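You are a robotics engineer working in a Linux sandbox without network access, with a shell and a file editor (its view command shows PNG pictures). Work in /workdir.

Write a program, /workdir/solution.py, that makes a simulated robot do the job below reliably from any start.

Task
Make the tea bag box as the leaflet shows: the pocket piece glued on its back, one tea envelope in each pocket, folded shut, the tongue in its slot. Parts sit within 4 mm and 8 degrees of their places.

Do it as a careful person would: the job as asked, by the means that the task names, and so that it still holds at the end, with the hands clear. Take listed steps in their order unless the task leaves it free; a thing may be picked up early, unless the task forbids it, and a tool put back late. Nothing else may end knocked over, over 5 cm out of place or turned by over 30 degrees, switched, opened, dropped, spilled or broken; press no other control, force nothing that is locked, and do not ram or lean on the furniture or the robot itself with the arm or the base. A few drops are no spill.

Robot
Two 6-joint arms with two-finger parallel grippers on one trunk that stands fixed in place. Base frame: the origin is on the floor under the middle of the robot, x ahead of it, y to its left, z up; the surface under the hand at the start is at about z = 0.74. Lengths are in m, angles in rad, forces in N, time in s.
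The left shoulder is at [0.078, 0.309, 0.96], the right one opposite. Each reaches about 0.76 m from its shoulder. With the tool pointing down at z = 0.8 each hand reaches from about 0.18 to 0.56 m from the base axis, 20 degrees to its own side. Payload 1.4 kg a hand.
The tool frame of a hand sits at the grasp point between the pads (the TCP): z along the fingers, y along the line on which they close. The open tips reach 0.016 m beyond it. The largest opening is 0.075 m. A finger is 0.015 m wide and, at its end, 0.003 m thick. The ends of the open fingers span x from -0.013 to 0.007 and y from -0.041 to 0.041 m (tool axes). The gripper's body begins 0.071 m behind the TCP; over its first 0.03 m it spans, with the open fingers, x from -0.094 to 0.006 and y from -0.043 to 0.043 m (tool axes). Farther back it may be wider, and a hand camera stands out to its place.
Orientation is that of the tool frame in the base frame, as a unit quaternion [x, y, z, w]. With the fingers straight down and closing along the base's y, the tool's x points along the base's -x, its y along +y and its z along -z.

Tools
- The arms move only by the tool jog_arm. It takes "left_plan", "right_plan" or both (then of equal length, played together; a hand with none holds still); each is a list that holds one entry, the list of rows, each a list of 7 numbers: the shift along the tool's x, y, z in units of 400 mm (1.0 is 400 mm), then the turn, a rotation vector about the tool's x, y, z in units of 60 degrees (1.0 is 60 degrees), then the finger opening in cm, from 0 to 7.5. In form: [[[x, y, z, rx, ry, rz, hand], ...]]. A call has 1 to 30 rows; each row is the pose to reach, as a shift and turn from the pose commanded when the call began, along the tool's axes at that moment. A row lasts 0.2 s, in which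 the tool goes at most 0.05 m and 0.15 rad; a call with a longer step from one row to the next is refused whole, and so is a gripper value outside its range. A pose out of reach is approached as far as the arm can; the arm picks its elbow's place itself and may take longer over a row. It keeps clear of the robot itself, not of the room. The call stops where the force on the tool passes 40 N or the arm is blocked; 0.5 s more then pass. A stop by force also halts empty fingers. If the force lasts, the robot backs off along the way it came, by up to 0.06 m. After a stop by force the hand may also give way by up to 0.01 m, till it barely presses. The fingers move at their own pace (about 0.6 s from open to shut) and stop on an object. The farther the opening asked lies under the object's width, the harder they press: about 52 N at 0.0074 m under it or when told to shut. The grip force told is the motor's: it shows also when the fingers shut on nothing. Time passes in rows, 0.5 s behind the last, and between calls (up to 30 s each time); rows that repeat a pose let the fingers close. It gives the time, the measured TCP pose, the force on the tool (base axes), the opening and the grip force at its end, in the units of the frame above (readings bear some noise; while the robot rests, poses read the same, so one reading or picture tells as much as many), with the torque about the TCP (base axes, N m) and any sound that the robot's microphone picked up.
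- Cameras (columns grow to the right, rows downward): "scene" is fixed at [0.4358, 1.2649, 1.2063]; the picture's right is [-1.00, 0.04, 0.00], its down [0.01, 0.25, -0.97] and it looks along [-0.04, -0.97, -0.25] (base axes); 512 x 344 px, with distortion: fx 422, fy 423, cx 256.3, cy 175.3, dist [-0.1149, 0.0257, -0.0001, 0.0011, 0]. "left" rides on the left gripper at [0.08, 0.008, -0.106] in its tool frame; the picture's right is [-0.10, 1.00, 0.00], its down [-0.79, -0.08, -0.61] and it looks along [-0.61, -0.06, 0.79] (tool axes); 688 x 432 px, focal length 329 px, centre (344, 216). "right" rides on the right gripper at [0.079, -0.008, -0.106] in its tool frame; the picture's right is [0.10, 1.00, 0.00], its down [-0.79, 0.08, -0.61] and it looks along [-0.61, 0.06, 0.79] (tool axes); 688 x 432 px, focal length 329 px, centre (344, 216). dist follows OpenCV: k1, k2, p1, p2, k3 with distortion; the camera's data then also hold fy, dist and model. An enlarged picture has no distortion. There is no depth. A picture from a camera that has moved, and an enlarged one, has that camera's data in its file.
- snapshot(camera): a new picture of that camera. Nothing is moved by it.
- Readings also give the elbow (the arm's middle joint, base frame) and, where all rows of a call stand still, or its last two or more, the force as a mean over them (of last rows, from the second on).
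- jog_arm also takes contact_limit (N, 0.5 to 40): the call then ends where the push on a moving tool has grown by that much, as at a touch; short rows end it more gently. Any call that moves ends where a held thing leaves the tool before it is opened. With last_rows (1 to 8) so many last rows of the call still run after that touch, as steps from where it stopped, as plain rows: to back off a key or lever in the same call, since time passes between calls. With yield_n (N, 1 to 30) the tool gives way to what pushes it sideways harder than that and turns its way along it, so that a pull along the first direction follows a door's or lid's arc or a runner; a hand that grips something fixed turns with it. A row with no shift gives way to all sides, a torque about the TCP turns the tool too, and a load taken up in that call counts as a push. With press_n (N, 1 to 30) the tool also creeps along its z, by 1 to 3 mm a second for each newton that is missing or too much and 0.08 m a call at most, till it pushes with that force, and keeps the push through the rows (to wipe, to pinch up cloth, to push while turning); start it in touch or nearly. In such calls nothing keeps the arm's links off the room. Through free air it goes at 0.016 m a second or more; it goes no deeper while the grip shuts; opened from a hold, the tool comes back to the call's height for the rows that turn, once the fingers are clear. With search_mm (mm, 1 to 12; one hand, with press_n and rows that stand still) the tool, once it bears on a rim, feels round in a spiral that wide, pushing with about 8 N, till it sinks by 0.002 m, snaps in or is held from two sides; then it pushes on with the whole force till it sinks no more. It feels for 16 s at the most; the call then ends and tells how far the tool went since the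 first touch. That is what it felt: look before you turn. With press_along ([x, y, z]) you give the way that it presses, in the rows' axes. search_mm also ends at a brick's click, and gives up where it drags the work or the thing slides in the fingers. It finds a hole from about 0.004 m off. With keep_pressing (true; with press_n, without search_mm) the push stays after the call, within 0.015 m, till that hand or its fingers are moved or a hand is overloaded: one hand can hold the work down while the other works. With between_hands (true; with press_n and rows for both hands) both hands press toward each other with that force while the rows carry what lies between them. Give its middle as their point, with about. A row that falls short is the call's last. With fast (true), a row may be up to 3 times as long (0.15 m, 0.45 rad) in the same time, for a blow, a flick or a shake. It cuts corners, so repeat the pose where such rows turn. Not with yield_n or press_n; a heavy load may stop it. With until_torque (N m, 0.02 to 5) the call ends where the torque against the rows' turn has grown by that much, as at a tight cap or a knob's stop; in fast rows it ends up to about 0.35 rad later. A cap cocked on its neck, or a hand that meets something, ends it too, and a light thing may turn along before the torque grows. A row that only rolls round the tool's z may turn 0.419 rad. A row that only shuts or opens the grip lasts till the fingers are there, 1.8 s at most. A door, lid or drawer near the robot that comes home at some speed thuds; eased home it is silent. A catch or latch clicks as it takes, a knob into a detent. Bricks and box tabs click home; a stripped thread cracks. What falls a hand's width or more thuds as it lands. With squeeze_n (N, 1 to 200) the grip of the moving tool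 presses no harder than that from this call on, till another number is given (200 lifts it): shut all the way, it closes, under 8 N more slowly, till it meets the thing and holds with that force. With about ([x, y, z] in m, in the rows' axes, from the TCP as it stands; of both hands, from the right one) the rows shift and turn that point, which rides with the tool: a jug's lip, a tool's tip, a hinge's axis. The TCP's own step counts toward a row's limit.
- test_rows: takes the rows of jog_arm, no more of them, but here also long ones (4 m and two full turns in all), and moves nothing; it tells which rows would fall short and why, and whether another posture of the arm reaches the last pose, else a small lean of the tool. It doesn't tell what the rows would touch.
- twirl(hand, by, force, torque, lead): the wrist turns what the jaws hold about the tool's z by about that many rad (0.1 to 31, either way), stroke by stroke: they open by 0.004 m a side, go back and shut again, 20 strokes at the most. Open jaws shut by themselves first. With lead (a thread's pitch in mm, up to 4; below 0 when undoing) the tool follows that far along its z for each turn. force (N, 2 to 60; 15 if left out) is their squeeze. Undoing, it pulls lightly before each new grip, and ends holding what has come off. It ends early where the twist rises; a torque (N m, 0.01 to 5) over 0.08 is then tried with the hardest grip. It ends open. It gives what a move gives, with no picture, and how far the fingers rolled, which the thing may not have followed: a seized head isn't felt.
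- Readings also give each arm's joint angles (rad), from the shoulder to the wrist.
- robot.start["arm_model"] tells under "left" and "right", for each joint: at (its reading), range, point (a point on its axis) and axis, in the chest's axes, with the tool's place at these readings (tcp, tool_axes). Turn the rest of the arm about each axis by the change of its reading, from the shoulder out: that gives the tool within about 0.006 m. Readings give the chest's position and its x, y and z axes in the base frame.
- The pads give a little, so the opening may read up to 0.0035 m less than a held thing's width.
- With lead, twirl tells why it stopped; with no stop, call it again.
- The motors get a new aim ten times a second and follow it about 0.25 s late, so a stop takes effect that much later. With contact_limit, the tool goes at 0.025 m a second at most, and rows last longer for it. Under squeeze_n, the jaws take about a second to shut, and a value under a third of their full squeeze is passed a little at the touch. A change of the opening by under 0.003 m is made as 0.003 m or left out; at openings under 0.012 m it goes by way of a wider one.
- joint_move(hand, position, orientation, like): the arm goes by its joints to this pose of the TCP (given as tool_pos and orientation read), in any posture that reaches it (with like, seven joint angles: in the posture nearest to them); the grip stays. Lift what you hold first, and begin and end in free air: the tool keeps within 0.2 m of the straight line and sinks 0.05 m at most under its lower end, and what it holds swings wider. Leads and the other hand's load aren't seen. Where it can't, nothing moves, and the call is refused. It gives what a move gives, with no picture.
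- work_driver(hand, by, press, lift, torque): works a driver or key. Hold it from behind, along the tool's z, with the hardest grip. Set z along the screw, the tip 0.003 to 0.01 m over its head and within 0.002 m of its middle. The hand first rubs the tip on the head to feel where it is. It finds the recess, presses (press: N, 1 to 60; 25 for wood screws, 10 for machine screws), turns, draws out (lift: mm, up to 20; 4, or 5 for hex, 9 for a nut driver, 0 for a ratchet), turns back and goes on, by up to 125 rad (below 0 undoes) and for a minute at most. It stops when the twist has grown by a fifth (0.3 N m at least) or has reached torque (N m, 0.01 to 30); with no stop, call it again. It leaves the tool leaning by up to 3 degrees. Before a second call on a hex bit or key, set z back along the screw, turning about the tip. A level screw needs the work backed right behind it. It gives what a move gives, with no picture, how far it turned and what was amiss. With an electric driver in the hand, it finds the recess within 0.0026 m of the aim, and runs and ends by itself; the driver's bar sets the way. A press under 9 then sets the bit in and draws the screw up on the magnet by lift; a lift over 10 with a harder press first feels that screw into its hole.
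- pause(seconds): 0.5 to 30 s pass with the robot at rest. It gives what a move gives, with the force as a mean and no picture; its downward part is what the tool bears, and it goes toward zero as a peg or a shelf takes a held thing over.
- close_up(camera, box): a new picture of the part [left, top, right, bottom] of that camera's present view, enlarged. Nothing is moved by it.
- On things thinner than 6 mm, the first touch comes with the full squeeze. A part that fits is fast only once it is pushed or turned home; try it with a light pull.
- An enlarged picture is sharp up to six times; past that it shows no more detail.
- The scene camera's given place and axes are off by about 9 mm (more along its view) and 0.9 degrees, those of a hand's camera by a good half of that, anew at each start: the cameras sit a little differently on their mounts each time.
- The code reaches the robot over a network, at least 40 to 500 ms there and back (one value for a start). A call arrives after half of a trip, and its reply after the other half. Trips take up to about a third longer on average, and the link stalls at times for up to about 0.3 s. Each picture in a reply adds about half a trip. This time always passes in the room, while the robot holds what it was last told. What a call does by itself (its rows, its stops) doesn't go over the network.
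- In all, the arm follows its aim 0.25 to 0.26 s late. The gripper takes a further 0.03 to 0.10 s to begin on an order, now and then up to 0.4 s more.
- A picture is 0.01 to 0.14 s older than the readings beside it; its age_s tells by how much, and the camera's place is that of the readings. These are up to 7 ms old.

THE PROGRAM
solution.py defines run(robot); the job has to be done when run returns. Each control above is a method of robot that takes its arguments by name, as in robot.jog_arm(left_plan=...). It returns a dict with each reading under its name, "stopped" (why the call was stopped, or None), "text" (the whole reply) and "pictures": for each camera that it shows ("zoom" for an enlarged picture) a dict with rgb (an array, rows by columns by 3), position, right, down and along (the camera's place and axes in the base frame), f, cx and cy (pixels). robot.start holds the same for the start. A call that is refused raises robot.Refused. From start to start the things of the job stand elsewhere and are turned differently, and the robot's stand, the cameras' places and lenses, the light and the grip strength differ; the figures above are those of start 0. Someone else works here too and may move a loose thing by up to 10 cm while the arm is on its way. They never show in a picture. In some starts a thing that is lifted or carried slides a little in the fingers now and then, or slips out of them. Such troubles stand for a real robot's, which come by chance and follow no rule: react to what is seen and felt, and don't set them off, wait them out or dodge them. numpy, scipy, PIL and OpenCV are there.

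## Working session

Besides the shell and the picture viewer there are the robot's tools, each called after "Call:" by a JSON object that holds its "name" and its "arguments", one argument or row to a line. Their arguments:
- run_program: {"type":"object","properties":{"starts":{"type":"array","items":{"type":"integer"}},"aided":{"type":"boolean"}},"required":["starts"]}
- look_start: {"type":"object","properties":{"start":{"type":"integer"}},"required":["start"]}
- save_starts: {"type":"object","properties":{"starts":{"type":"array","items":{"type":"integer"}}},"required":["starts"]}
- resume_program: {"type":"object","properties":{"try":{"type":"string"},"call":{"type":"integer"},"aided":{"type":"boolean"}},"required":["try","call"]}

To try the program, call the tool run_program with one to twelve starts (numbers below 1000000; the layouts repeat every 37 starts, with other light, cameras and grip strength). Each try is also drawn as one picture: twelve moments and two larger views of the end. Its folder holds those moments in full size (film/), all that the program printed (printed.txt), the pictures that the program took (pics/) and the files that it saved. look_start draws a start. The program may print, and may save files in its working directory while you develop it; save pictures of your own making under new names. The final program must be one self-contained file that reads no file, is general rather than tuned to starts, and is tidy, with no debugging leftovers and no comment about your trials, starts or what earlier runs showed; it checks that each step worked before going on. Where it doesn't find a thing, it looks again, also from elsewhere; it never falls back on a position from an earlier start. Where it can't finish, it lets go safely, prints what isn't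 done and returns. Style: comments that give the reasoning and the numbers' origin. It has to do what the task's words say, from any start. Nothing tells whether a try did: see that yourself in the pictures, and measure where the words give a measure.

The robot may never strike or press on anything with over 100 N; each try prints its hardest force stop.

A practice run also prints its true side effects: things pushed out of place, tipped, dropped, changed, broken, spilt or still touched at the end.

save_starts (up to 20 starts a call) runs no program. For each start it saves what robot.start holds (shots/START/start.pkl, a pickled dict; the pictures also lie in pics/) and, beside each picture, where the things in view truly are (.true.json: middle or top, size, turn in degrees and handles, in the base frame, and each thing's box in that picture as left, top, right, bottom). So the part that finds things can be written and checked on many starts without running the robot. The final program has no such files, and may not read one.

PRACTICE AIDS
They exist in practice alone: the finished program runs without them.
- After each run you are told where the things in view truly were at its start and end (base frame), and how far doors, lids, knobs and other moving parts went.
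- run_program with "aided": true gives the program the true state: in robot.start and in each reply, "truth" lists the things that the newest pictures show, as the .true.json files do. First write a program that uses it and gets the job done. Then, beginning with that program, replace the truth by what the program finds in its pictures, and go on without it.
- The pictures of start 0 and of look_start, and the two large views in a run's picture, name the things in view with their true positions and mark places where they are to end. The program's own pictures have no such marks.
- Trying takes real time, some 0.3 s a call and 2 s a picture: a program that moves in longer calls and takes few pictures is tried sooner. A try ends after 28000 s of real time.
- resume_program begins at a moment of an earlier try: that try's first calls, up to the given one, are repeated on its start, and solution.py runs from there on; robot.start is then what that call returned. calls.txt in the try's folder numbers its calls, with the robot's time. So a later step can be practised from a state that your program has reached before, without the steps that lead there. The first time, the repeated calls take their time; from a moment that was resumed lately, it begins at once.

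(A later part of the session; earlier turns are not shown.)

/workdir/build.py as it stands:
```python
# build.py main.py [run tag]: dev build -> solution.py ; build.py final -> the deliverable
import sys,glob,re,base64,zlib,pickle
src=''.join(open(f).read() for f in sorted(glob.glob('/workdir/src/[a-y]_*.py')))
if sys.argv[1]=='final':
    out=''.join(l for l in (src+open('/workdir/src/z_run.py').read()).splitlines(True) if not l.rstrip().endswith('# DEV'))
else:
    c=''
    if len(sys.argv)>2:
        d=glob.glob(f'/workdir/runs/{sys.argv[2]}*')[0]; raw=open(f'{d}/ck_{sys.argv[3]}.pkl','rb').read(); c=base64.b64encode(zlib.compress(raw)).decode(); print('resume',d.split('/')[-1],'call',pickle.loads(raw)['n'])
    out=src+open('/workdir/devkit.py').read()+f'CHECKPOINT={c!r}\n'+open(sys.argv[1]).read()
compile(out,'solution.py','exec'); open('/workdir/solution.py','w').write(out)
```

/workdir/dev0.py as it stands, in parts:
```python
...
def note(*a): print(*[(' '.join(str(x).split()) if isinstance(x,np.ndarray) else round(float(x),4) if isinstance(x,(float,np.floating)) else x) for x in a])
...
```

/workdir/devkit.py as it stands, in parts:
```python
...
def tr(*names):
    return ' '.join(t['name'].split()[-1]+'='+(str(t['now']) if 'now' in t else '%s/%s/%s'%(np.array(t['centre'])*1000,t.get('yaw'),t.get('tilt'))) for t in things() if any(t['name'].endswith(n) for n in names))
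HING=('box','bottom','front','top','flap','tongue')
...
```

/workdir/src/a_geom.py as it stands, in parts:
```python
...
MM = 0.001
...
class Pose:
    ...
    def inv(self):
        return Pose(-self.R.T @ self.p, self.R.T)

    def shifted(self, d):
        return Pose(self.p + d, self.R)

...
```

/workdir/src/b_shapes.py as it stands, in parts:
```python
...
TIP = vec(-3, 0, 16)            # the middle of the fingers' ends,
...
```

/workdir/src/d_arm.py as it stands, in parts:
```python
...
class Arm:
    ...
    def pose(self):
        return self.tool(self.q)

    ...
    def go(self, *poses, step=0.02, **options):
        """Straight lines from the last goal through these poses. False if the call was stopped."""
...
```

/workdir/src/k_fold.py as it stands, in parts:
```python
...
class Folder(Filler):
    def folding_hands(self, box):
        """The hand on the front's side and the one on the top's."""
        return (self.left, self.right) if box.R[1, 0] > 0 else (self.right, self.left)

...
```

```bash
cd /workdir && cat src/f_survey.py
```

```text
# ------------------------------------------------------------------------------------------------
# Finding the things, and calibrating the arms on the flat blank.
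# ------------------------------------------------------------------------------------------------
UPRIGHT = about(Y, 90)          # x down, and z (the inside, or the label) level
BOARD_TOP = TABLE + 0.008
# How each thing can stand or lie: its shape and its pose, apart from its place and heading.
STANCES = {
    "box": [(BLANK, Pose(Z * (TABLE + CARD * MM)))],
    "piece": [(PIECE, Pose(Z * (BOARD_TOP + 0.0445), UPRIGHT)), (PIECE, Pose(Z * TABLE))],
    "bottle": [(HOLSTERED, Pose(Z * (BOARD_TOP + 0.012)))],
    "hole": [(HOLE, Pose(Z * (BOARD_TOP + 0.012)))],
    **{colour: [(RACKED, Pose(Z * (BOARD_TOP + 0.034), UPRIGHT)), (ENVELOPE, Pose(Z * (TABLE + 0.0025)))]
       for colour in ORDER}}
COLOURS = {"box": "card", "piece": "card", "bottle": "pale", "hole": "dark", **{colour: colour for colour in ORDER}}


BLANK_ENDS = [np.array([(u, v, 0) for v in range(-30, 31, 10)]) * MM for u in (-116, FRONT_END)]
BLANK_MARKS = np.array([(u, v, 0) for u in (-116, 25, FRONT_END) for v in (-40, 40)]) * MM


def facing(point, R, distance):
    """The pose with these axes at which the hand's camera has the point at some distance, in the
    upper middle of its picture (22 degrees off the fingers' line), where the fingers hide nothing."""
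    return Pose(point - R @ (vec(80, 0, -106) + distance * np.array([-0.375, 0, 0.927])), R)


class Bench:
    """The two arms, the room, and where each thing was last seen."""

    def __init__(self, robot):
        self.robot = robot
        self.arms = {hand: Arm(robot, hand) for hand in ("left", "right")}
        self.left, self.right = self.arms["left"], self.arms["right"]
        self.room = Room(self.arms)
        self.where = {}
        self.angles = FLAT.copy()       # the creases' angles, degrees
        self.glued = False

    def stance(self, name, pose):
        """The shape that a thing shows in a pose, and the pose set exactly upright or flat."""
        shape, stance = max(STANCES[name], key=lambda entry: entry[1].R[2] @ pose.R[2])
        return shape, Pose((*pose.p[:2], stance.p[2]), about(Z, heading(pose.R[:, 1]) - 90) @ stance.R)

    def model(self, name, pose):
        """The shape that a thing shows in a pose, and its points."""
        if name == "box":
            shape = BOX if self.glued else BLANK
            return shape, shape.folded(self.angles)
        shape = self.stance(name, pose)[0]
        return shape, shape.points

    def put(self, name, pose):
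        """Note where a thing is; None if it is in a hand or has become part of the box."""
        if name in ORDER and pose is not None and pose.R[0, 2] > 0.5:
            pose = pose @ Pose(R=about(X, 180))         # in the rack, the labels face the robot
        self.where[name] = pose
        self.room.blocks.pop(name, None)
        if pose is not None:
            self.room.blocks[name] = block(pose, self.model(name, pose)[1])

    def look(self, arm):
        view, other = arm.look(), self.room.other(arm)
        corners = np.array([(x, y, z) for x in (-1, 1) for y in (-1, 1) for z in (-1, 1)]) * 0.85
        for ball in other.bulk():
            view.hide(ball[:3] + corners * ball[3])
        return view

    def park(self, arm):
        """Up and to the arm's own side, with the fingers down."""
        self.room.travel(arm, Pose((0.27, np.sign(arm.chain.base[1]) * 0.33, 0.98), pointing(0, 10)))

    def plausible(self, name, p):
        """Whether a thing can be at p. At first the glue board is on the blank's left and the rack on
        its right; later nothing is behind the leaflet's foot, whose drawings would pass for parts."""
        if "far side" in self.room.blocks:
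            return 0.15 < p[0] < self.room.blocks["far side"][0].p[0] - self.room.blocks["far side"][1][0] - 0.04 and abs(p[1]) < 0.6
        if name == "box" or "box" not in self.where:
            return name == "box" and 0.2 < p[0] < 0.65 and abs(p[1]) < 0.28
        dx, dy = (p - self.where["box"].p)[:2]
        if name == "bottle":
            return "piece" in self.where and 0.06 < np.linalg.norm((p - self.where["piece"].p)[:2]) < 0.25 and -0.1 < dx < 0.2 and 0.14 < dy < 0.42
        return abs(dx) < 0.2 and 0.13 < (dy if name == "piece" else -dy) < 0.42

    def spot(self, view, name, stances=None):
        """(score, pose) of the best match for a thing anywhere in a picture; the score is 0 if none."""
        colour, best = COLOURS[name], (0.0, None)
        mask = view.mask(colour)
        if name == "box" or name in ORDER:             # white labels and the flap's white lining
            mask |= view.mask("white") & cv2.dilate(mask, np.ones((15, 15), np.uint8))
        for _, stance in stances or STANCES[name]:
            shape, points = self.model(name, stance)
            turns = [0] if name in ("bottle", "hole") else range(0, 180 if name in ORDER else 360, 10)
            tried = []
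            for overlap, pose in search(view, shape, points, mask, [stance], turns, lambda p: self.plausible(name, p)):
                if overlap < 0.4 or len(tried) == 4:
                    break
                if any(np.linalg.norm(pose.minus(p) * (20, 20, 20, 1, 1, 1)) < 0.6 for p in tried):
                    continue
                tried.append(pose)
                pose, share = locate([view], shape, colour, pose, ROUGHLY_ON_TABLE, points=points)
                if name != "box" or self.right_way_round(view, pose):
                    score = share * min(1, overlap / 0.7) * min(1, 0.2 + view.shown(pose @ points))
                    best = max(best, (score, pose), key=lambda entry: entry[0])
        return best

    def right_way_round(self, view, pose):
        """The blank's two ends look much alike in outline, but the flap's inside is mostly white."""
        lining = np.array([(u, v, 0) for u in range(-110, -90, 2) for v in range(-30, 31, 2)]) * MM
        lining = pose @ panel_frames(self.angles)[FLAP + 1] @ lining
        white = sample(view.mask("white"), view.pixels(lining), 0).mean()
        return white > 0.2 * max(view.shown(lining), 0.4) or (self.glued and view.shown(lining) < 0.4)

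    def survey_poses(self, arm):
        """Views of the whole table from high up, the likeliest first."""
        side = np.sign(arm.chain.base[1])
        return [Pose((x, side * y, z), pointing(side * yaw, pitch)) for x, y, z, yaw, pitch in (
            (0.28, 0.17, 0.98, 0, 0), (0.34, 0.27, 1.0, 0, 10), (0.25, 0.26, 1.0, -40, -5),
            (0.36, 0.15, 1.0, 35, 5), (0.4, 0.2, 1.02, -20, 20))]

    def find(self, names, arms, untouched=False):
        """Look over the table until each of the named things has been seen well."""
        best = {name: (0.0, None) for name in names}
        for k in range(5):
            for arm in arms:
                if all(score > 0.7 for score, _ in best.values()):
                    break
                try:
                    self.room.travel(arm, self.survey_poses(arm)[k])
                except Trouble:
                    continue
                view = self.look(arm)
                for name in names:
                    if best[name][0] > 0.85:
                        continue
                    best[name] = max(best[name], self.spot(view, name, STANCES[name][:1] if untouched else None), key=lambda entry: entry[0])
                    note("  spot", arm.hand, name, *best[name])  # DEV
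                    if best[name][0] > 0.45:
                        self.put(name, best[name][1])
        for name, (score, _) in best.items():
            if score <= 0.45:
                raise Trouble(f"the {name} is not to be seen")

    def sight(self, view, name):
        """Bring a thing's pose up to date from a picture; returns how far it was from where it was thought."""
        before = self.where[name]
        shape, points = self.model(name, before)
        pose, share = locate([view], shape, COLOURS[name], self.stance(name, before)[1], points=points)
        if np.linalg.norm(pose.p - before.p) < 0.008 and share > 0.5:
            # It has not been moved, so what this picture leaves open is to stay as it was.
            pose, share = max((pose, share - 0.1), locate([view], shape, COLOURS[name], self.stance(name, before)[1], UNMOVED, points=points),
                              key=lambda entry: entry[1])
        elif share < 0.7:
            score, found = self.spot(view, name)
            if score > max(share, 0.5):
                shape, points = self.model(name, found)
                pose, share = locate([view], shape, COLOURS[name], self.stance(name, found)[1], points=points)
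        note("  sight", name, share, pose, pose.minus(before)[:3] / MM)  # DEV
        if share < 0.5:
            raise Trouble(f"the {name} is not where it was")
        self.put(name, pose)
        return np.linalg.norm(self.where[name] @ points - before @ points, axis=1).mean()

    def close_look(self, arm, name):
        """A picture of a thing from close by."""
        points = self.where[name] @ self.model(name, self.where[name])[1]
        middle, beside = (points.min(0) + points.max(0)) / 2, self.room.other(arm).bulk()
        ahead = heading(middle - arm.chain.base)
        poses = [facing(middle, pointing(ahead + yaw, pitch), distance)
                 for distance in (0.24, 0.28) for yaw in (0, -30, 30, -60, 60) for pitch in (10, 25, 40)]
        self.room.travel(arm, first_good(poses, lambda p: self.room.ease(arm, [p], beside=beside) / 1.5, f"look at the {name}"))
        return self.look(arm)

    def survey(self):
        """Raise the hands, find the blank, calibrate on it, and then find everything else."""
        for arm in self.arms.values():
            arm.opening = 7.5
            arm.go(arm.pose.shifted(Z * np.clip(0.95 - arm.pose.p[2], 0.001, 0.15)))
        self.find(["box"], [self.left, self.right])
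        # Until they have been seen, the things on the boards are given all the space they can be in.
        x, y, _ = self.where["box"].p
        self.room.blocks.update({"left side": block(Pose(), [(0.2, y + 0.11, 0.7), (1.0, 0.8, 0.87)]),
                                 "right side": block(Pose(), [(0.2, y - 0.11, 0.7), (1.0, -0.8, 0.82)]),
                                 "middle": block(Pose(), [(0.2, -0.8, 0.7), (1.0, 0.8, 0.76)]),
                                 "leaflet": block(Pose((x + 0.17, y, TABLE), about(Y, 25)), [(0, -0.4, 0), (0.3, 0.4, 0.3)])})
        self.calibrate()
        self.find(["piece"], [self.left], True)
        # The bottle is pale and hard to pick out from afar: it is looked at where it should be, behind the piece.
        self.put("bottle", Pose((*(self.where["piece"] @ vec(0, 0, -124.6))[:2], BOARD_TOP + 0.012)))
        self.sight(self.close_look(self.left, "bottle"), "bottle")
        self.find(ORDER, [self.right], True)
        del self.room.blocks["right side"], self.room.blocks["middle"]
        self.note_boards()

    def note_boards(self):
        """The boards (300 x 120 mm) lie under their things. The leaflet's stand (420 mm wide, leaning
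        back) and the tea things are behind and beside them; all of that space is left alone."""
        where, blocks = self.where, self.room.blocks
        bottle, far, near = where["bottle"].p, where["green"].p, where["yellow"].p
        glue = Pose((*bottle[:2], TABLE), about(Z, heading(bottle - where["piece"] @ vec(0, 0, 18))))
        rack = Pose((*(far + near)[:2] / 2, TABLE), about(Z, heading(far - near)))
        blocks["holder"] = block(glue, [vec(-22, -22, 0), vec(22, 22, 50)])
        glue = glue @ Pose(vec(-85, 0, 0))
        blocks["glue board"], blocks["rack"] = block(glue, BOARD.points), block(rack, BOARD.points)
        for u in (-90, 0, 90):
            blocks[f"bars {u}"] = block(rack, [vec(u - 10, -36, 0), vec(u + 10, 36, 26)])
        x, y = (glue.p + rack.p)[:2] / 2
        blocks["leaflet"] = block(Pose((x + 0.17, y - 0.07, TABLE), about(Y, 25)), [(0, -0.25, 0), (0.3, 0.25, 0.3)])
        blocks["far side"] = block(Pose(), [(x + 0.23, -0.7, 0.7), (1.0, 0.8, 0.9)])
        blocks["left side"] = block(Pose(), [(0.2, glue.p[1] + 0.13, 0.7), (1.0, 0.8, 0.80)])

    def views_of_blank(self, arm, count):
        """[(view, the pixels of the blank's marks)], in postures that differ as much as they can. Both ends of
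        the blank have to show, and the first view leaves the widest margin round it."""
        other, view, found, taken = self.room.other(arm), self.look(arm), [], []
        for k in range(count + 4):
            if k < 2:
                blank, margin = self.where["box"], 18 if k else 45
                corners = blank @ (np.array([(u, v, 0) for u in (-124 - margin, 173 + margin)
                                             for v in (-40 - margin, 0, 40 + margin)]) * MM)
                poses = [facing(blank @ vec(u, v, 0), pointing(yaw, pitch, roll), distance) for u, v, yaw, pitch, roll, distance
                         in np.random.default_rng(0).uniform((-50, -40, -150, -45, -50, 0.19), (100, 40, 150, 50, 50, 0.35), (2500, 6))]
                # From behind x = 0.18 the plate under the arms would be in the way.
                poses = [p for p in poses if (p @ arm.mount()).p[0] > 0.18 and arm.room(p) > 0.15]
                shown = np.array([view.shown(corners, p @ arm.mount()) for p in poses])
                poses = [(s, p) for s, p in zip(shown, poses)
                         if s > 0.6 and self.room.ease(arm, [p], beside=other.bulk()) > 1.5]
                if not poses:
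                    raise Trouble(f"the {arm.hand} hand has no room to look at the blank")
                shown, joints = np.array([s for s, _ in poses]), np.array([arm.joints_for(p) for _, p in poses])
            if taken:
                apart = np.linalg.norm((joints[:, None] - taken) * (2, 1.5, 1.5, 1, 1, 0.5), axis=2).min(1)
                choice = np.argmax(apart * shown ** 3)
            else:
                choice = np.argmax(shown - 0.2 * np.array([p.R[2, 2] for _, p in poses]))
            taken.append(joints[choice])
            self.room.travel(arm, poses[choice][1])
            view = self.look(arm)
            score, pose = self.spot(view, "box")
            if score > 0.5:
                pose, share = locate([view], BLANK, "card", pose, (0.02, 0.02, 0.02, 0.05, 0.05, 0.1))
                if k == 0:
                    self.put("box", self.stance("box", pose)[1])
                if share > 0.8 and min(view.shown(pose @ end) for end in BLANK_ENDS) > 0.4:
                    found.append((view, view.pixels(pose @ BLANK_MARKS)))
            note("  view", arm.hand, len(poses), shown[choice], score, pose, len(found))  # DEV
            if len(found) == count:
                break
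        if len(found) < count - 3:
            raise Trouble("the blank is not where it was seen")
        return found

    def fit_errors(self, seen):
        """Fit both arms' errors and the blank's place to the blank's corners in many pictures, and to
        the fingertips, which show how the cameras sit on the hands."""
        blank, n = self.where["box"], len(ERROR_SPREAD)
        part = {self.left: slice(0, n), self.right: slice(n, 2 * n)}
        tips = [(views[0], fingertips(views)) for views in ([view for view, _ in seen if view.arm is arm] for arm in part)]
        spread = np.r_[ERROR_SPREAD, ERROR_SPREAD, 0.03, 0.03, 0.1]

        def blank_at(x):
            return Pose((*(blank.p[:2] + x[-3:-1]), TABLE + CARD * MM), about(Z, blank.yaw + np.degrees(x[-1])))

        def misses(x):
            """In units of their scatter: 1 px for the corners, since the joints have play."""
            result = [view.pixels(blank_at(x) @ BLANK_MARKS, view.arm.camera(view.q, x[part[view.arm]])) - pixels
                      for view, pixels in seen]
            for view, pixels in tips:
                a, b = view.pixels([apex(-1, view.opening), apex(1, view.opening)], view.arm.mount(x[part[view.arm]])) - pixels
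                result.append(np.r_[(a + b) / 0.3, (a - b) / 0.5])
            return result

        x = np.zeros(len(spread))
        for loss in ("linear", "soft_l1"):
            x = spread * least_squares(lambda s: np.concatenate([m.ravel() for m in misses(s * spread)] + [s]),
                                       x / spread, loss=loss, f_scale=2, max_nfev=6).x
        scatter = [np.sqrt(np.mean(m ** 2)) for m in misses(x)[:len(seen)]]
        note("calibrated", blank_at(x), np.percentile(scatter, (50, 80, 100)), *misses(x)[len(seen):])  # DEV
        if np.percentile(scatter, 85) > 3:
            raise Trouble("the pictures of the blank do not agree")
        for arm in part:
            arm.error = x[part[arm]]
            arm.goal = arm.tool(arm.command - arm.trim)
            note("  ", arm.hand, np.degrees(arm.error[:6]), arm.error[6:11] / MM, arm.error[11:14] / MM, np.degrees(arm.error[14:17]), arm.error[17:] / MM)  # DEV
        self.put("box", blank_at(x))

    def calibrate(self):
        seen = []
        for arm in (self.right, self.left):
            self.park(self.room.other(arm))
            seen += self.views_of_blank(arm, 12)
        self.fit_errors(seen)
```

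```bash
cd /workdir && cat src/g_handle.py src/h_glue.py src/i_box.py src/j_fill.py
```

```text
# ------------------------------------------------------------------------------------------------
# Taking, carrying and laying down. A grip is the tool's pose in the thing's frame.
# ------------------------------------------------------------------------------------------------
# For each thing: its parts with their colours, the squeeze (N; light, since card buckles) and the opening that it gives.
HANDLING = {"piece": ([(PIECE, "card")], 8, 0.068), "box": ([(BOX, "card")], 8, 0.068),
            "bottle": ([(BOTTLE, "pale"), (NOZZLE, "green"), (BAND, "green")], 15, 0.029),
            **{colour: ([(ENVELOPE, colour)], 5, 0.055) for colour in ORDER}}


def grip_at(part, point, yaw, pitch):
    """The pose with these angles at which a part of the tool (TOE, say) is at a point."""
    R = pointing(yaw, pitch)
    return Pose(point - R @ part, R)


def back(distance):
    return Pose(Z * -distance)


def hinged(point, degrees):
    """A turn about the y axis through a point; positive takes what lies beyond it in +x down."""
    R = about(Y, degrees)
    return Pose(point - R @ point, R)


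def dotted(points):
    """Points all over the block round a thing, for telling whether it is clear of other things."""
    low, high = points.min(0), points.max(0)
    axes = [np.linspace(a, b, int((b - a) / 0.03) + 2) for a, b in zip(low, high)]
    return np.stack(np.meshgrid(*axes), -1).reshape(-1, 3)


class Hands(Bench):
    def __init__(self, robot):
        super().__init__(robot)
        self.held = {}      # the name of each thing in a hand: (the hand, its pose in the tool's frame)
        self.pictured = {}  # and the picture in which that was measured

    def clear_of(self, points, without):
        return self.room.gap(np.c_[points, np.zeros(len(points))], ("table", *without))

    def grip_ease(self, arm, name, pose, grip, near=()):
        tool = pose @ grip
        return self.room.ease(arm, [tool, tool @ back(0.06), tool.shifted(Z * 0.04)], (name, "table", *near), 0.075)

    def approach(self, arm, name, choose, gap):
        """Bring the open hand up to a thing, looking on the way, since it may have been moved.
        choose() gives the grip; the hand stops short of it by gap. Returns the grip."""
        arm.opening = 7.5
        for _ in range(4):
            grip = choose()
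            self.room.travel(arm, self.where[name] @ grip @ back(0.06))
            if self.sight(self.look(arm), name) < 0.01:
                break
        else:
            raise Trouble(f"the {name} does not keep its place")
        for _ in range(4):
            arm.creep(self.where[name] @ grip @ back(gap), step=0.02)
            arm.settle()
            self.sight(self.look(arm), name)
            miss = arm.pose.inv() @ self.where[name] @ grip @ back(gap)
            if abs(miss.p[1]) < 0.001 and np.linalg.norm(miss.p) < 0.003:
                break
        return grip

    def close_on(self, arm, name):
        _, squeeze, width = HANDLING[name]
        arm.fingers(0, squeeze_n=squeeze)
        note("  shut on", name, arm.width, arm.squeeze, arm.force)  # DEV
        if abs(arm.width - width) > 0.004:
            raise Trouble(f"the fingers have missed the {name}")
        held = arm.pose.inv() @ self.where[name]
        self.held[name] = (arm.hand, held.shifted(-Y * held.p[1]))      # the fingers have centred it
        self.put(name, None)
        self.pictured.pop(name, None)
        arm.load = held @ dotted(self.whole(name))

    def marks(self, name):
        return [(shape, BOX.folded(self.angles) if shape is BOX else shape.points, colour) for shape, colour in HANDLING[name][0]]

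    def whole(self, name):
        return np.concatenate([points for _, points, _ in self.marks(name)])

    def has_slid(self, name, view):
        """Whether a held thing sits otherwise than when it was last measured."""
        hand, held = self.held[name]
        arm, (shape, points, _) = self.arms[hand], self.marks(name)[0]
        if arm.width < HANDLING[name][2] - 0.006:
            raise Trouble(f"the {name} has slipped out")
        return name not in self.pictured or not unmoved(self.pictured[name], view, view.silhouette(shape, held @ points, arm.mount()))

    def check_held(self, name, view=None):
        """Measure how a thing sits in the fingers now. Returns how far it has slid."""
        hand, before = self.held[name]
        arm, points = self.arms[hand], self.whole(name)
        view = view or self.look(arm)
        if not self.has_slid(name, view):
            return 0.0
        held, share = locate_held(view, self.marks(name), before)
        note("  held", name, share, held, held.minus(before)[:3] / MM, np.degrees(held.minus(before)[3:]))  # DEV
        if share < 0.4:
            raise Trouble(f"the {name} is not to be made out in the hand")
        self.held[name], self.pictured[name], arm.load = (hand, held), view, held @ dotted(points)
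        return np.linalg.norm(held @ points - before @ points, axis=1).max()

    def look_past(self, name, other):
        """One picture for both a held thing and what it is brought to. Returns how far either was off."""
        arm = self.arms[self.held[name][0]]
        view = self.look(arm)
        slid = self.check_held(name, view)
        view = copy.copy(view)
        view.hidden = view.hidden.copy()
        for _, points, _ in self.marks(name):
            view.hide(self.held[name][1] @ points, arm.mount(), 3)
        return max(slid, self.sight(view, other))

    def tool_for(self, name, pose):
        """The tool's pose that puts the held thing at a pose."""
        return pose @ self.held[name][1].inv()

    def let_go(self, name, pose, rise=0.06):
        """Open, note the thing at this pose and draw the hand back along its fingers."""
        arm = self.arms[self.held.pop(name)[0]]
        arm.fingers(7.5)
        arm.load = np.zeros((0, 3))
        self.put(name, pose)
        for away in (arm.goal @ back(rise), arm.goal.shifted(Z * rise), arm.goal @ back(rise / 2)):
            if arm.room(away) > 0:
                arm.go(away, step=0.012)
                break

    def lay_down(self, name, aim, next_grips):
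        """Lay a thing that was taken upright on its back, on a free spot near aim where it can be
        taken again by one of next_grips. The wrist can seldom turn the whole right angle, so the
        thing is set aslant on its lower edge and pressed flat, turning between the pads."""
        hand, held = self.held[name]
        arm, points = self.arms[hand], self.whole(name)
        edge, footprint = np.array([points[:, 0].max(), 0, points[:, 2].min()]), dotted(points)
        pads = TIP - Z * 0.009

        def way(flat, tilt):
            """The tool keeps its angle while the pads go down in an arc; they stop above the table."""
            start = self.tool_for(name, flat @ hinged(edge, tilt))
            arc = [start.shifted(self.tool_for(name, flat @ hinged(edge, t)) @ pads - start @ pads)
                   for t in np.linspace(tilt, 0, 4)]
            return [p.shifted(Z * max(0, TABLE + 0.002 - (p @ np.array([TOE, HEEL]))[:, 2].min())) for p in arc]

        def ease(option):
            flat, tilt = option
            poses = way(flat, tilt)
            least = self.room.ease(arm, [poses[-1], poses[0], poses[0].shifted(Z * 0.03), poses[-1] @ back(0.05)], ("table",), 0.075)
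            return least if least < 0.15 else min(least, max(self.grip_ease(arm, name, flat, grip) for grip in next_grips))

        spots = [Pose((x, y, TABLE - edge[2]), about(Z, yaw)) for x, y, yaw in
                 np.random.default_rng(0).uniform((0.24, aim[1] - 0.3, -180), (0.5, aim[1] + 0.3, 180), (2500, 3))]
        spots = [p for p in spots if self.clear_of(p @ footprint, ()) > 0.012]
        options = sorted(((p, tilt) for p in spots for tilt in (10, 25, 40, 50)),
                         key=lambda o: np.linalg.norm(o[0].p[:2] - aim) + 0.003 * o[1])
        load, arm.load = arm.load, np.zeros((0, 3))
        try:
            flat, tilt = first_good(options, ease, f"lay the {name} down")
        finally:
            arm.load = load
        note("  lay", flat, tilt)  # DEV
        self.room.travel(arm, way(flat, tilt)[0].shifted(Z * 0.03))
        self.check_held(name)
        arm.go(*way(flat, tilt), step=0.006)
        self.let_go(name, flat)
        self.sight(self.look(arm), name)


# ------------------------------------------------------------------------------------------------
# Steps 1 and 2 of the leaflet: the pocket piece is glued on the back panel.
# ------------------------------------------------------------------------------------------------
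# Across the pleats from above, with the camera at either end.
TOP_GRIPS = [Pose(vec(12, 0, 22), pointing(yaw, pitch)) for pitch in (0, 15, -15, 28) for yaw in (0, 180)]
BEADS = (-18, 18)       # v of the two beads of glue; they run from u = -25 to 25, well inside the piece's plate


def upright_grip(pitch):
    """Across the standing piece's pleats. Its plate is wider than the open hand, so the fingers'
    slanting edge (47 degrees off their line) has to pass it, by 6 mm."""
    u = 0.7 * pitch - 29.5
    return grip_at(HEEL, vec(u, 0, max(11, 6 + (u + 44.5) * np.tan(np.radians(47 - pitch)))), 180, pitch - 90)


class Gluer(Hands):
    def lay_piece(self):
        """The piece stands on its end: lay it on its back, so that it can be taken from above."""
        arm, near = self.left, ("glue board",)
        grips = [upright_grip(pitch) for pitch in (45, 40, 35, 30, 25, 20)]
        grip = self.approach(arm, "piece", lambda: first_good(
            grips, lambda g: self.grip_ease(arm, "piece", self.where["piece"], g, near), "take the piece"), 0.034)
        arm.creep(self.where["piece"] @ grip, step=0.01)
        self.close_on(arm, "piece")
        arm.go(arm.goal.shifted(Z * 0.04), step=0.01)
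        self.lay_down("piece", (0.32, 0.2), self.placing_grips())

    def placing_grips(self):
        """The grips with which the left hand can set the piece on the blank where that lies."""
        grips = [g for g in TOP_GRIPS if self.grip_ease(self.left, "box", self.where["box"], g) > 0.7]
        if not grips:
            raise Trouble("the blank is out of the left hand's reach")
        return grips

    def take_bottle(self):
        arm = self.left

        def choose():
            bottle = self.where["bottle"]
            ahead = heading(bottle.p - arm.chain.base) - bottle.yaw
            grips = [Pose(vec(0, 0, 82), pointing(ahead + yaw, pitch)) for yaw in (0, -20, 20, -40) for pitch in (30, 38, 22, 45)]
            return first_good(grips, lambda g: self.grip_ease(arm, "bottle", bottle, g, ("holder",)), "take the bottle")

        grip = self.approach(arm, "bottle", choose, 0.04)
        arm.creep(self.where["bottle"] @ grip, step=0.015)
        arm.settle(0.001)
        # The bottle is round: its frame is turned so that -x faces the camera.
        self.where["bottle"] = Pose(self.where["bottle"].p, about(Z, heading(arm.pose.R[:, 1]) - 90))
        self.put("hole", self.where["bottle"])
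        self.close_on(arm, "bottle")
        arm.creep(arm.goal.shifted(Z * 0.05), step=0.012)
        self.look_past("bottle", "hole")

    def glue_dots(self, view):
        """For each of the two beads, the share of its line that shows white."""
        lines = np.array([[(u, v, 1) for u in range(-22, 23, 2)] for v in BEADS]) * MM
        white = cv2.dilate(view.mask("white"), np.ones((5, 5), np.uint8))
        return [sample(white, view.pixels(self.where["box"] @ line), 0).mean() for line in lines]

    def glue(self):
        """The glue flows where the nozzle is within 4 mm of the card, so the card is felt for first."""
        arm, lift = self.left, 0.0

        def nozzle(u, v, w):
            return self.tool_for("bottle", Pose(self.where["box"] @ vec(u, v, w) + Z * lift, about(Z, ahead)))

        ahead = heading(self.where["box"].p - arm.chain.base)
        for v in BEADS:
            self.room.travel(arm, nozzle(-25, v, 40))
            while self.look_past("bottle", "box") > 0.01:
                self.room.travel(arm, nozzle(-25, v, 40))
            arm.creep(nozzle(-25, v, 6), step=0.015)
            if arm.press(-Z, 2.5, 0.015) is None:
                raise Trouble("the nozzle has not met the card")
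            lift += (arm.pose.p - nozzle(-25, v, -0.4).p)[2]
            note("  lift", lift / MM)  # DEV
            arm.creep(nozzle(-25, v, 3), step=0.003)
            arm.creep(nozzle(25, v, 2.5), step=0.008)
            arm.go(nozzle(25, v, 15))

    def return_bottle(self):
        """The cap has 1.3 mm of play in the hole; where it bears on the rim, places round about are tried."""
        arm = self.left
        ahead = heading(self.where["hole"].p - arm.chain.base)

        def over(offset):
            return self.tool_for("bottle", Pose(self.where["hole"].p + offset, about(Z, ahead)))

        for _ in range(5):
            self.room.travel(arm, over(Z * 0.045))
            arm.settle()
            if self.look_past("bottle", "hole") < 0.002:
                break
        for offset in [np.zeros(3)] + [about(Z, a) @ vec(r, 0, 0) for r in (2, 4) for a in range(0, 360, 45)]:
            arm.creep(over(offset + Z * 0.012), step=0.008)
            arm.settle()
            arm.press(-Z, 3, 0.02)
            note("  home", offset / MM, (arm.pose.p - over(0).p) / MM, arm.force)  # DEV
            if (arm.pose.p - over(0).p)[2] < 0.004:
                break
        else:
            raise Trouble("the bottle does not go into its holder")
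        home = self.where["hole"]
        self.put("hole", None)
        self.let_go("bottle", home)
        self.sight(self.look(arm), "bottle")

    def hover(self, name, other, place, heights):
        """Bring a held thing down over its place, place(), by these heights, with a picture at each."""
        arm = self.arms[self.held[name][0]]
        self.room.travel(arm, self.tool_for(name, place().shifted(Z * heights[0])))
        for height in heights:
            for _ in range(4):
                arm.creep(self.tool_for(name, place().shifted(Z * height)), step=0.015)
                arm.settle(0.0005 + height / 30)
                if self.look_past(name, other) < 0.001 + height / 4:
                    break
            else:
                raise Trouble(f"the {name} cannot be brought to its place")

    def place_piece(self):
        arm = self.left
        view = self.close_look(arm, "box")
        self.sight(view, "box")
        note("  dots", self.glue_dots(view))  # DEV
        usable = self.placing_grips()
        grip = self.approach(arm, "piece", lambda: first_good(
            usable, lambda g: self.grip_ease(arm, "piece", self.where["piece"], g), "take the piece"), 0.04)
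        arm.creep(self.where["piece"] @ grip, step=0.01)
        self.close_on(arm, "piece")
        arm.go(arm.goal.shifted(Z * 0.025), step=0.01)
        self.check_held("piece")
        self.hover("piece", "box", lambda: self.where["box"], (0.025, 0.008))
        arm.creep(self.tool_for("piece", self.where["box"].shifted(Z * 0.006)))
        arm.settle(0.0003)
        note(tr("piece", "box"))  # DEV
        if arm.press(-Z, 5, 0.015) is None:
            raise Trouble("the piece has not met the blank")
        self.robot.pause(seconds=20)
        self.let_go("piece", None)
        self.glued = True
        self.put("box", self.where["box"])
        self.sight(self.look(arm), "box")


# ------------------------------------------------------------------------------------------------
# Carrying the box by its pocket piece. No finger gets under a wing that lies flat, so each wing is
# first raised a little by tipping the box over that wing's crease. A crease keeps about 0.55 of
# what it is bent beyond 10 degrees.
# ------------------------------------------------------------------------------------------------
def tipped(pose, crease, degrees):
    """The box tipped over one of the back panel's two creases, which stays 1 mm over the table."""
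    u, way = CREASES[crease]
    return pose.shifted(Z * 0.001) @ hinged(vec(u, 0, -CARD), way * degrees)


class Carrier(Gluer):
    def free_places(self, count=1500):
        """Poses in which the box lies clear of everything else."""
        middle = (self.room.blocks["glue board"][0].p[1] + self.room.blocks["rack"][0].p[1]) / 2
        footprint = dotted(BOX.folded(self.angles))
        poses = [Pose((x, middle + y, TABLE + CARD * MM), about(Z, yaw)) for x, y, yaw in
                 np.random.default_rng(1).uniform((0.24, -0.14, -180), (0.5, 0.14, 180), (count, 3))]
        return [p for p in poses if self.clear_of(p @ footprint, ("box",)) > 0.015]

    def holds(self, poses, among=None):
        """The pairs (hand, number of the grip) with which the box can be held in all of these poses."""
        among = among or [(hand, k) for hand in self.arms for k in range(len(TOP_GRIPS))]
        return [(hand, k) for hand, k in among
                if self.room.ease(self.arms[hand], [p @ TOP_GRIPS[k] for p in poses[1:]], ("box", "table"), 0.075) > 0.7
                and self.grip_ease(self.arms[hand], "box", poses[0], TOP_GRIPS[k]) > 0.8]

    def take_box_to(self, ways):
        """Take the box and stand it at the first pose of the first of these ways (lists of poses)
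        that a hand can follow; if need be, it is put down and taken anew. Returns that way."""
        now = self.holds([self.where["box"]])
        if not now:
            raise Trouble("the box is out of reach")
        way, holds = next(((w, h) for w in ways for h in [self.holds(w, now)] if h), (None, None))
        if way is None:
            later = list({hold for w in ways[:40] for hold in self.holds(w)})
            self.set_down(self.take_box_to([[p] for p in self.free_places(400) if later and self.holds([p], later)])[0])
            return self.take_box_to(ways)
        arm, grip = self.arms[holds[0][0]], TOP_GRIPS[holds[0][1]]
        note("  box", holds, way[0])  # DEV
        self.park(self.room.other(arm))
        self.approach(arm, "box", lambda: grip, 0.04)
        arm.creep(self.where["box"] @ grip, step=0.01)
        self.close_on(arm, "box")
        arm.go(arm.goal.shifted(Z * 0.02), step=0.01)
        self.carry_box(way[0])
        return way

    def carry_box(self, pose):
        arm = self.arms[self.held["box"][0]]
        self.room.travel(arm, self.tool_for("box", pose.shifted(Z * 0.02)), step=0.02)
        self.check_held("box")
        arm.creep(self.tool_for("box", pose.shifted(Z * 0.001)), step=0.01)

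    def set_down(self, pose):
        arm = self.arms[self.held["box"][0]]
        self.let_go("box", pose)
        self.sight(self.look(arm), "box")

    def tip_box(self, pose, crease, degrees):
        arm = self.arms[self.held["box"][0]]
        path = [self.tool_for("box", tipped(pose, crease, a)) for a in np.linspace(0, degrees, 9)]
        arm.go(*path, step=0.008)
        note("  tipped", tr(*HING, "envelope"), arm.force)  # DEV
        self.robot.pause(seconds=2)
        arm.go(*path[::-1], step=0.008)
        self.angles[crease] = max(self.angles[crease], 0.55 * (degrees - 10))
        self.pictured.pop("box", None)

    def measure_creases(self, view, slack=5):
        pose, angles, share = locate_box([view], self.where["box"], self.angles, UNMOVED, slack)
        note("  creases", share, pose, angles, tr(*HING))  # DEV
        if share < 0.5:
            raise Trouble("the box is not to be made out")
        self.angles = angles
        self.put("box", pose)


# ------------------------------------------------------------------------------------------------
# Steps 3 to 5: an envelope goes into each pocket.
# ------------------------------------------------------------------------------------------------
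# In the rack an envelope is taken by its side edges from the label's side. Held so, the fingers would
# reach under it, so it is laid down and taken again at its tail, by the fingers' lowest corner.
RACK_GRIPS = [grip_at(vec(-3, 0, 9), vec(-22, 0, 0), 180, pitch - 90) for pitch in (40, 35, 30, 25, 18, 10)]
TAIL_GRIP = grip_at(TOE, vec(-30, 0, -2.2), 0, 36)


def entering(pocket, u, lift, dip):
    """An envelope's pose in the box's frame: the lower edge of its nose at u, lift (mm) over the
    pocket's floor, and its nose down by dip degrees."""
    R = about(Y, dip)
    return Pose(vec(u, 0, LEDGES[pocket][1] + lift) - R @ vec(34, 0, -2.5), R)


def way_in(pocket):
    """Down onto the ledge before the pocket's mouth and along the floor, until the fingers are 2 mm
    from the side walls."""
    mouth = MOUTHS[pocket]
    return [entering(pocket, mouth - 5, 7, 9), entering(pocket, mouth - 2, 1, 9),
            entering(pocket, mouth + 6, 0.8, 7), entering(pocket, (9, 10.5, 13)[pocket], 0.8, 5)]


class Filler(Carrier):
    def raise_top(self):
        """Raise the top wing by about 12 degrees and leave the box with its mouths toward the right hand."""
        def ease(pose):
            return self.room.ease(self.right, [pose @ way_in(k)[i] @ TAIL_GRIP for k in (0, 2) for i in (0, -1)], ("box", "table"), 0.075)

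        aim = np.array([0.34, (self.room.blocks["glue board"][0].p[1] + self.room.blocks["rack"][0].p[1]) / 2])
        places = sorted((p for p in self.free_places() if 0 < p.yaw < 110 and ease(p) > 1),
                        key=lambda p: np.linalg.norm(p.p[:2] - aim) + abs(p.yaw - 70) / 600)
        pose = self.take_box_to([[p, tipped(p, TOP, 32)] for p in places])[0]
        arm = self.arms[self.held["box"][0]]
        self.tip_box(pose, TOP, 32)
        self.set_down(pose)
        self.measure_creases(self.close_look(arm, "box"))

    def lay_envelope(self, name):
        arm, near = self.right, ("rack", "bars -90", "bars 0", "bars 90")
        grip = self.approach(arm, name, lambda: first_good(
            RACK_GRIPS, lambda g: self.grip_ease(arm, name, self.where[name], g, near), f"take the {name} envelope"), 0.035)
        arm.creep(self.where[name] @ grip, step=0.012)
        self.close_on(arm, name)
        arm.go(arm.goal.shifted(Z * 0.03), step=0.008)
        note(tr("envelope"))  # DEV
        self.lay_down(name, (self.where["box"] @ vec(-60, -110, 0))[:2], [TAIL_GRIP])

    def take_by_tail(self, name):
        """The envelope is only 5 mm thick, so the open fingers feel for the table on either side of it."""
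        arm = self.right
        self.approach(arm, name, lambda: TAIL_GRIP, 0.02)
        arm.creep((self.where[name] @ TAIL_GRIP).shifted(Z * 0.004), step=0.008)
        arm.settle()
        if arm.press(-Z, 2.5, 0.012) is None:
            raise Trouble("the fingers have not met the table")
        note("  table at", (arm.pose @ TOE)[2] / MM, arm.force)  # DEV
        arm.go(arm.goal.shifted(Z * 0.001))
        self.close_on(arm, name)
        arm.go(arm.goal.shifted(Z * 0.025), step=0.008)
        self.check_held(name)

    def insert(self, name):
        arm, way = self.right, way_in(ORDER.index(name))
        self.hover(name, "box", lambda: self.where["box"] @ way[0], (0.02, 0.0))
        note(tr("envelope", "box"))  # DEV
        for pose in way:
            arm.creep(self.tool_for(name, self.where["box"] @ pose), step=0.003)
        self.let_go(name, None)
        self.look(arm)  # DEV
        note(tr("envelope", "box"))  # DEV
```

```bash
cd /workdir && ./o 038 | tail -60; ls runs/038_start0 runs/038_start0/pics | head -60; cat t20.py; cat o
```

```text
/workdir/runs/038_start0
#991 t1195   slot [0.28 0.96] [0.47 1.34 0. ] 0.0892
#991 t1195   crease 0.8218 -7.0753 10.5539 [-10.63 -1.03 6.95] box=[347.  54. 741.]/-168.0/0 tongue=59.7 flap=81.3 front=90.5 bottom=88.7 top=83.2 [1. 0.2 0.5]
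#997 t1201 aim -7 7
#999 t1202   slot [0.16 0.9 ] [0.15 0.18 0.04] 0.0242
#999 t1202   crease 0.82 -6.6406 10.7182 [-10.36 0.02 7.33] box=[347.  54. 741.]/-168.0/0 tongue=59.1 flap=79.5 front=90.5 bottom=88.7 top=83.9 [1.6 2.1 0.5]
#1005 t1208 aim -6.2 5.5
#1007 t1209   slot [0.08 0.92] [-0.73 -0.51 0.02] -0.0485
#1007 t1209   crease 0.8454 -4.93 11.279 [-9.21 0.34 5.64] box=[347.  54. 741.]/-168.0/0 tongue=59.1 flap=84.7 front=90.6 bottom=88.7 top=85.2 [ 2.8 0.9 -0.2]
#1009 t1211 aim -6.2 5.5
#1011 t1212   slot [0.16 0.94] [-0.3 -0.1 0.04] -0.0672
#1011 t1212   crease 0.8229 -5.6026 11.234 [-9.84 0.36 6. ] box=[347.  54. 741.]/-168.0/0 tongue=59.1 flap=84.3 front=90.6 bottom=88.6 top=84.4 [-0.9 0.4 0.5]
#1013 t1214 aim -5 4.3
#1015 t1216   slot [0.16 0.92] [-0.51 0.34 -0.04] -0.0127
#1015 t1216   crease 0.8105 -4.235 11.244 [-8.48 -0.3 5.25] box=[347.  54. 741.]/-168.0/0 tongue=59.1 flap=83.3 front=90.6 bottom=88.6 top=85.7 [-2.4 -2.7 1.5]
#1018 t1219 aim -3.3 3
#1020 t1220   slot [0.2 0.94] [ 1.42 0.92 -0.04] 0.0519
#1020 t1220   crease 0.8316 -3.9858 11.7789 [-8.76 -0.53 3.57] box=[347.  54. 741.]/-168.0/0 flap=88.0 tongue=58.2 front=90.7 bottom=88.6 top=85.5 [2. 1.4 4.8]
#1026 t1226 aim -1.5 2
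#1028 t1227   slot [0.2 0.91] [ 0.82 1.13 -0.1 ] -0.1556
#1028 t1227   crease 0.8454 -3.5472 11.3767 [-7.92 -0.51 2.61] box=[346.  54. 741.]/-168.0/0 tongue=52.1 flap=88.1 front=91.1 bottom=88.2 top=86.0 [-0.7 -3.3 6.1]
#1034 t1233 aim 0 1
#1036 t1234   slot [0.2 0.92] [ 0.64 1.21 -0.1 ] -0.2456
#1036 t1234   crease 0.8144 -2.7754 11.1612 [-6.94 -0.12 1.8 ] box=[346.  54. 741.]/-169.0/0 flap=89.0 tongue=48.5 front=91.7 bottom=87.7 top=87.1 [ 1.1 -3.1 11. ]
#1040 t1238    !! ['heard: click']
#1042 t1240 aim 0.5 0
#1044 t1241   slot [0.2 0.84] [ 0.54 1.86 -0.08] -0.3947
#1044 t1241   crease 0.8333 -2.1499 11.3552 [-6.51 -0.52 0.96] box=[344.  54. 741.]/-169.0/0 flap=89.5 tongue=47.3 front=91.9 bottom=87.6 top=87.9 [ 2.8 -4.8 15.2]
#1044 t1241 == checkpoint t2
#1049 t1247 box=[344.  54. 741.]/-169.0/0 front=91.6 bottom=87.6 tongue=59.8 flap=52.1 top=52.4
#1053 t1252 box=[345.  54. 741.]/-169.0/0 front=80.2 tongue=59.8 bottom=85.5 flap=52.1 top=52.4
#1053 t1252 end cpu 1.6664
runs/038_start0:
calls.txt
ck_t2.pkl
film
film.png
log.pkl
out.txt
pics
printed.txt
solution.py

runs/038_start0/pics:
1058_right.json
1058_right.png
1067_right.json
1067_right.png
1075_right.json
1075_right.png
1079_right.json
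1079_right.png
1083_right.json
1083_right.png
1088_right.json
1088_right.png
1096_right.json
1096_right.png
1104_right.json
1104_right.png
1112_right.json
1112_right.png
1117_left.json
1117_left.png
1121_left.json
1121_left.png
exec(open('dev0.py').read())
V=views(sys.argv[1]); ks=[int(k) for k in sys.argv[3:]]; x0,y0,w,h=eval(sys.argv[2])
show([cv2.putText(V[k].rgb[y0:y0+h,x0:x0+w].copy(),str(k),(2,12),0,.4,(255,255,0)) for k in ks],3,510/w)
#!/bin/bash
# print the log of the newest (or the named) run
d=$(ls -d /workdir/runs/${1}* | tail -1); echo $d; grep -v ' spot \| view \|   left \|   right \|^    ' $d/out.txt | cut -c1-${2:-200}
```

```bash
cd /workdir && cat start0/pics/000_scene.true.json 2>/dev/null | head -100; ls shots | head -3; ls shots/0; python3 -c "
import json,glob
f=sorted(glob.glob('shots/0/pics/*scene*.true.json'))
print(f)
print(json.dumps(json.load(open(f[0])))[:3500])"
```

```text
0
1
10
pics
start.pkl
['shots/0/pics/000_scene.true.json']
{"time_s": 0.0, "things": [{"name": "tea bag box", "centre": [0.435, 0.03, 0.741], "size": [0.08, 0.092, 0.002], "yaw": 63.0, "tilt": 0, "foot_top_z": [0.74, 0.741], "box": [223, 209, 260, 222]}, {"name": "pleated pocket piece", "centre": [0.379, 0.334, 0.792], "size": [0.078, 0.089, 0.036], "yaw": -93.0, "tilt": 90, "foot_top_z": [0.748, 0.837], "box": [259, 217, 275, 264]}, {"name": "tea envelope", "centre": [0.486, -0.25, 0.782], "size": [0.056, 0.068, 0.005], "yaw": -110.0, "tilt": 90, "foot_top_z": [0.748, 0.816], "box": [224, 168, 230, 189]}, {"name": "tea envelope", "centre": [0.318, -0.187, 0.782], "size": [0.056, 0.068, 0.005], "yaw": -110.0, "tilt": 90, "foot_top_z": [0.748, 0.816], "box": [271, 172, 276, 194]}, {"name": "tea envelope", "centre": [0.402, -0.218, 0.782], "size": [0.056, 0.068, 0.005], "yaw":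 -110.0, "tilt": 90, "foot_top_z": [0.748, 0.816], "box": [247, 170, 253, 187]}, {"name": "sachet board", "centre": [0.402, -0.218, 0.753], "size": [0.12, 0.3, 0.026], "yaw": -110.0, "tilt": 0, "foot_top_z": [0.74, 0.766], "box": [207, 181, 294, 200]}, {"name": "tea bag box bottom", "centre": [0.493, 0.001, 0.741], "moves": "turns", "axis": [-0.45, -0.89, 0.0], "pivot": [0.476, 0.01, 0.741], "now": 0.0, "shut_open": [90.0, 0.0], "box": [213, 207, 235, 218]}, {"name": "tea bag box top", "centre": [0.376, 0.06, 0.741], "moves": "turns", "axis": [0.45, 0.89, 0.0], "pivot": [0.394, 0.051, 0.741], "now": 0.0, "shut_open": [90.0, 0.0], "box": [250, 214, 272, 224]}, {"name": "craft glue", "centre": [0.521, 0.326, 0.814], "size": [0.03, 0.03, 0.108], "yaw": -93.0, "tilt": 0, "foot_top_z": [0.76, 0.868], "box": [200, 208, 214, 243]}, {"name": "glue board", "centre": [0.436, 0.331, 0.765], "size": [0.12, 0.3, 0.05], "yaw": -93.0, "tilt": 0, "foot_top_z": [0.74, 0.79], "box": [177, 237, 306, 271]}, {"name": "tea bag box front", "centre": [0.549, -0.028, 0.741], "handles": [[0.577, -0.056, 0.741]], "moves": "turns", "axis": [-0.45, -0.89, 0.0], "pivot": [0.51, -0.008, 0.741], "now": 0.0, "shut_open": [90.0, 0.0], "box": [189, 204, 224, 215]}, {"name": "tea bag box flap", "centre": [0.345, 0.075, 0.741], "moves": "turns", "axis": [0.45, 0.89, 0.0], "pivot": [0.358, 0.069, 0.741], "now": 0.0, "shut_open": [90.0, 0.0], "box": [264, 215, 281, 224]}, {"name": "tea bag box tongue", "centre": [0.327, 0.084, 0.741], "moves": "turns", "axis": [0.45, 0.89, 0.0], "pivot": [0.331, 0.082, 0.741], "now": 0.0, "shut_open": [90.0, 0.0]}, {"name": "tea towel", "centre": [0.576, 0.567, 0.761], "corners": [[0.457, 0.643, 0.76], [0.457, 0.482, 0.759], [0.693, 0.496, 0.747], [0.693, 0.637, 0.747]], "top_z":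 0.795, "own_corners": [[0.457, 0.638, 0.747], [0.457, 0.482, 0.759], [0.693, 0.496, 0.747], [0.693, 0.637, 0.747]], "lies_open": 0.32, "box": [105, 276, 234, 326]}, {"name": "linen tray", "centre": [0.575, 0.565, 0.76], "size": [0.18, 0.25, 0.04], "yaw": -90.0, "tilt": 0, "foot_top_z": [0.74, 0.78], "box": [90, 272, 238, 348]}, {"name": "leaflet", "centre": [0.764, -0.067, 0.873], "size": [0.42, 0.193, 0.265], "yaw": -110.0, "tilt": 0, "foot_top_z": [0.74, 1.005], "box": [79, 119, 196, 234]}]}
```

```bash
cd /workdir && cat > m2.py <<'EOF'
def main(job):
    a,b=job.folding_hands(job.where['box'])
    U=job.slot.R[:,0]
    def st(tag):
        job.robot.snapshot(camera=b.hand); note(tag,(job.slot.inv()@b.pose@TIP)/MM,tr(*HING),b.force)
    for k in range(8):
        b.go(b.goal.shifted(Z*.001)); st('up')
EOF
python3 build.py m2.py 038 t2
```

```text
resume 038_start0 call 1044
```

Call:
{"name": "resume_program", "arguments": {
  "try": "038_start0",
  "call": 1044,
  "aided": true
}}

```text
start 0: the program ran to its end; ended at 1251 s after 16 calls; force stops 0; side effects: cozy front is still touched; cozy flap is still touched; picture: runs/039_start0/film.png
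truly, at the start (base frame, m): tea bag box middle [0.435, 0.03, 0.741], turned 63.0 degrees; pleated pocket piece middle [0.379, 0.334, 0.792], turned -93.0 degrees; tea envelope middle [0.486, -0.25, 0.782], turned -110.0 degrees; tea envelope middle [0.318, -0.187, 0.782], turned -110.0 degrees; tea envelope middle [0.402, -0.218, 0.782], turned -110.0 degrees; sachet board middle [0.402, -0.218, 0.753], turned -110.0 degrees; tea bag box bottom middle [0.493, 0.001, 0.741], turned to 0.0 degrees (shut 90.0, open 0.0); tea bag box top middle [0.376, 0.06, 0.741], turned to 0.0 degrees (shut 90.0, open 0.0); craft glue middle [0.521, 0.326, 0.814], turned -93.0 degrees; glue board middle [0.436, 0.331, 0.765], turned -93.0 degrees; tea bag box front middle [0.549, -0.028, 0.741], turned to 0.0 degrees (shut 90.0, open 0.0); tea bag box flap middle [0.345, 0.075, 0.741], turned to 0.0 degrees (shut 90.0, open 0.0); tea bag box tongue middle [0.327, 0.084, 0.741], turned to 0.0 degrees (shut 90.0, open 0.0); tea towel middle [0.576, 0.567, 0.761], its own corners [[0.457, 0.638, 0.747], [0.457, 0.482, 0.759], [0.693, 0.496, 0.747], [0.693, 0.637, 0.747]], 32% lying open; linen tray middle [0.575, 0.565, 0.76], turned -90.0 degrees; leaflet middle [0.764, -0.067, 0.873], turned -110.0 degrees
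truly, at the end (base frame, m): tea bag box middle [0.344, 0.054, 0.741], turned -170.0 degrees; pleated pocket piece middle [0.343, 0.055, 0.76], turned -170.0 degrees; tea envelope middle [0.341, 0.064, 0.764], turned -170.0 degrees; tea bag box tongue middle [0.346, 0.04, 0.779], turned to 47.3 degrees (shut 90.0, open 0.0); tea bag box flap middle [0.349, 0.022, 0.781], turned to 88.1 degrees (shut 90.0, open 0.0); tea bag box front middle [0.343, 0.057, 0.779], turned to 91.9 degrees (shut 90.0, open 0.0); tea bag box bottom middle [0.335, 0.1, 0.76], turned to 87.5 degrees (shut 90.0, open 0.0); tea bag box top middle [0.352, 0.008, 0.761], turned to 88.1 degrees (shut 90.0, open 0.0); glue board middle [0.412, 0.328, 0.765], turned -94.0 degrees; sachet board middle [0.402, -0.218, 0.753], turned -110.0 degrees; craft glue middle [0.496, 0.323, 0.814], turned -89.0 degrees; leaflet middle [0.764, -0.067, 0.873], turned -110.0 degrees
truly, parts that move: tea bag box bottom turns from 90 (shut) to 0 (open) degrees: 0 at the start, 0 to 88.8 on the way, 87.5 at the end; tea bag box top turns from 90 (shut) to 0 (open) degrees: 0 at the start, 0 to 93 on the way, 88.1 at the end; tea bag box front turns from 90 (shut) to 0 (open) degrees: 0 at the start, 0 to 91.9 on the way, 91.9 at the end; tea bag box flap turns from 90 (shut) to 0 (open) degrees: 0 at the start, 0 to 89.8 on the way, 88.1 at the end; tea bag box tongue turns from 90 (shut) to 0 (open) degrees: 0 at the start, 0 to 60.5 on the way, 47.3 at the end
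```

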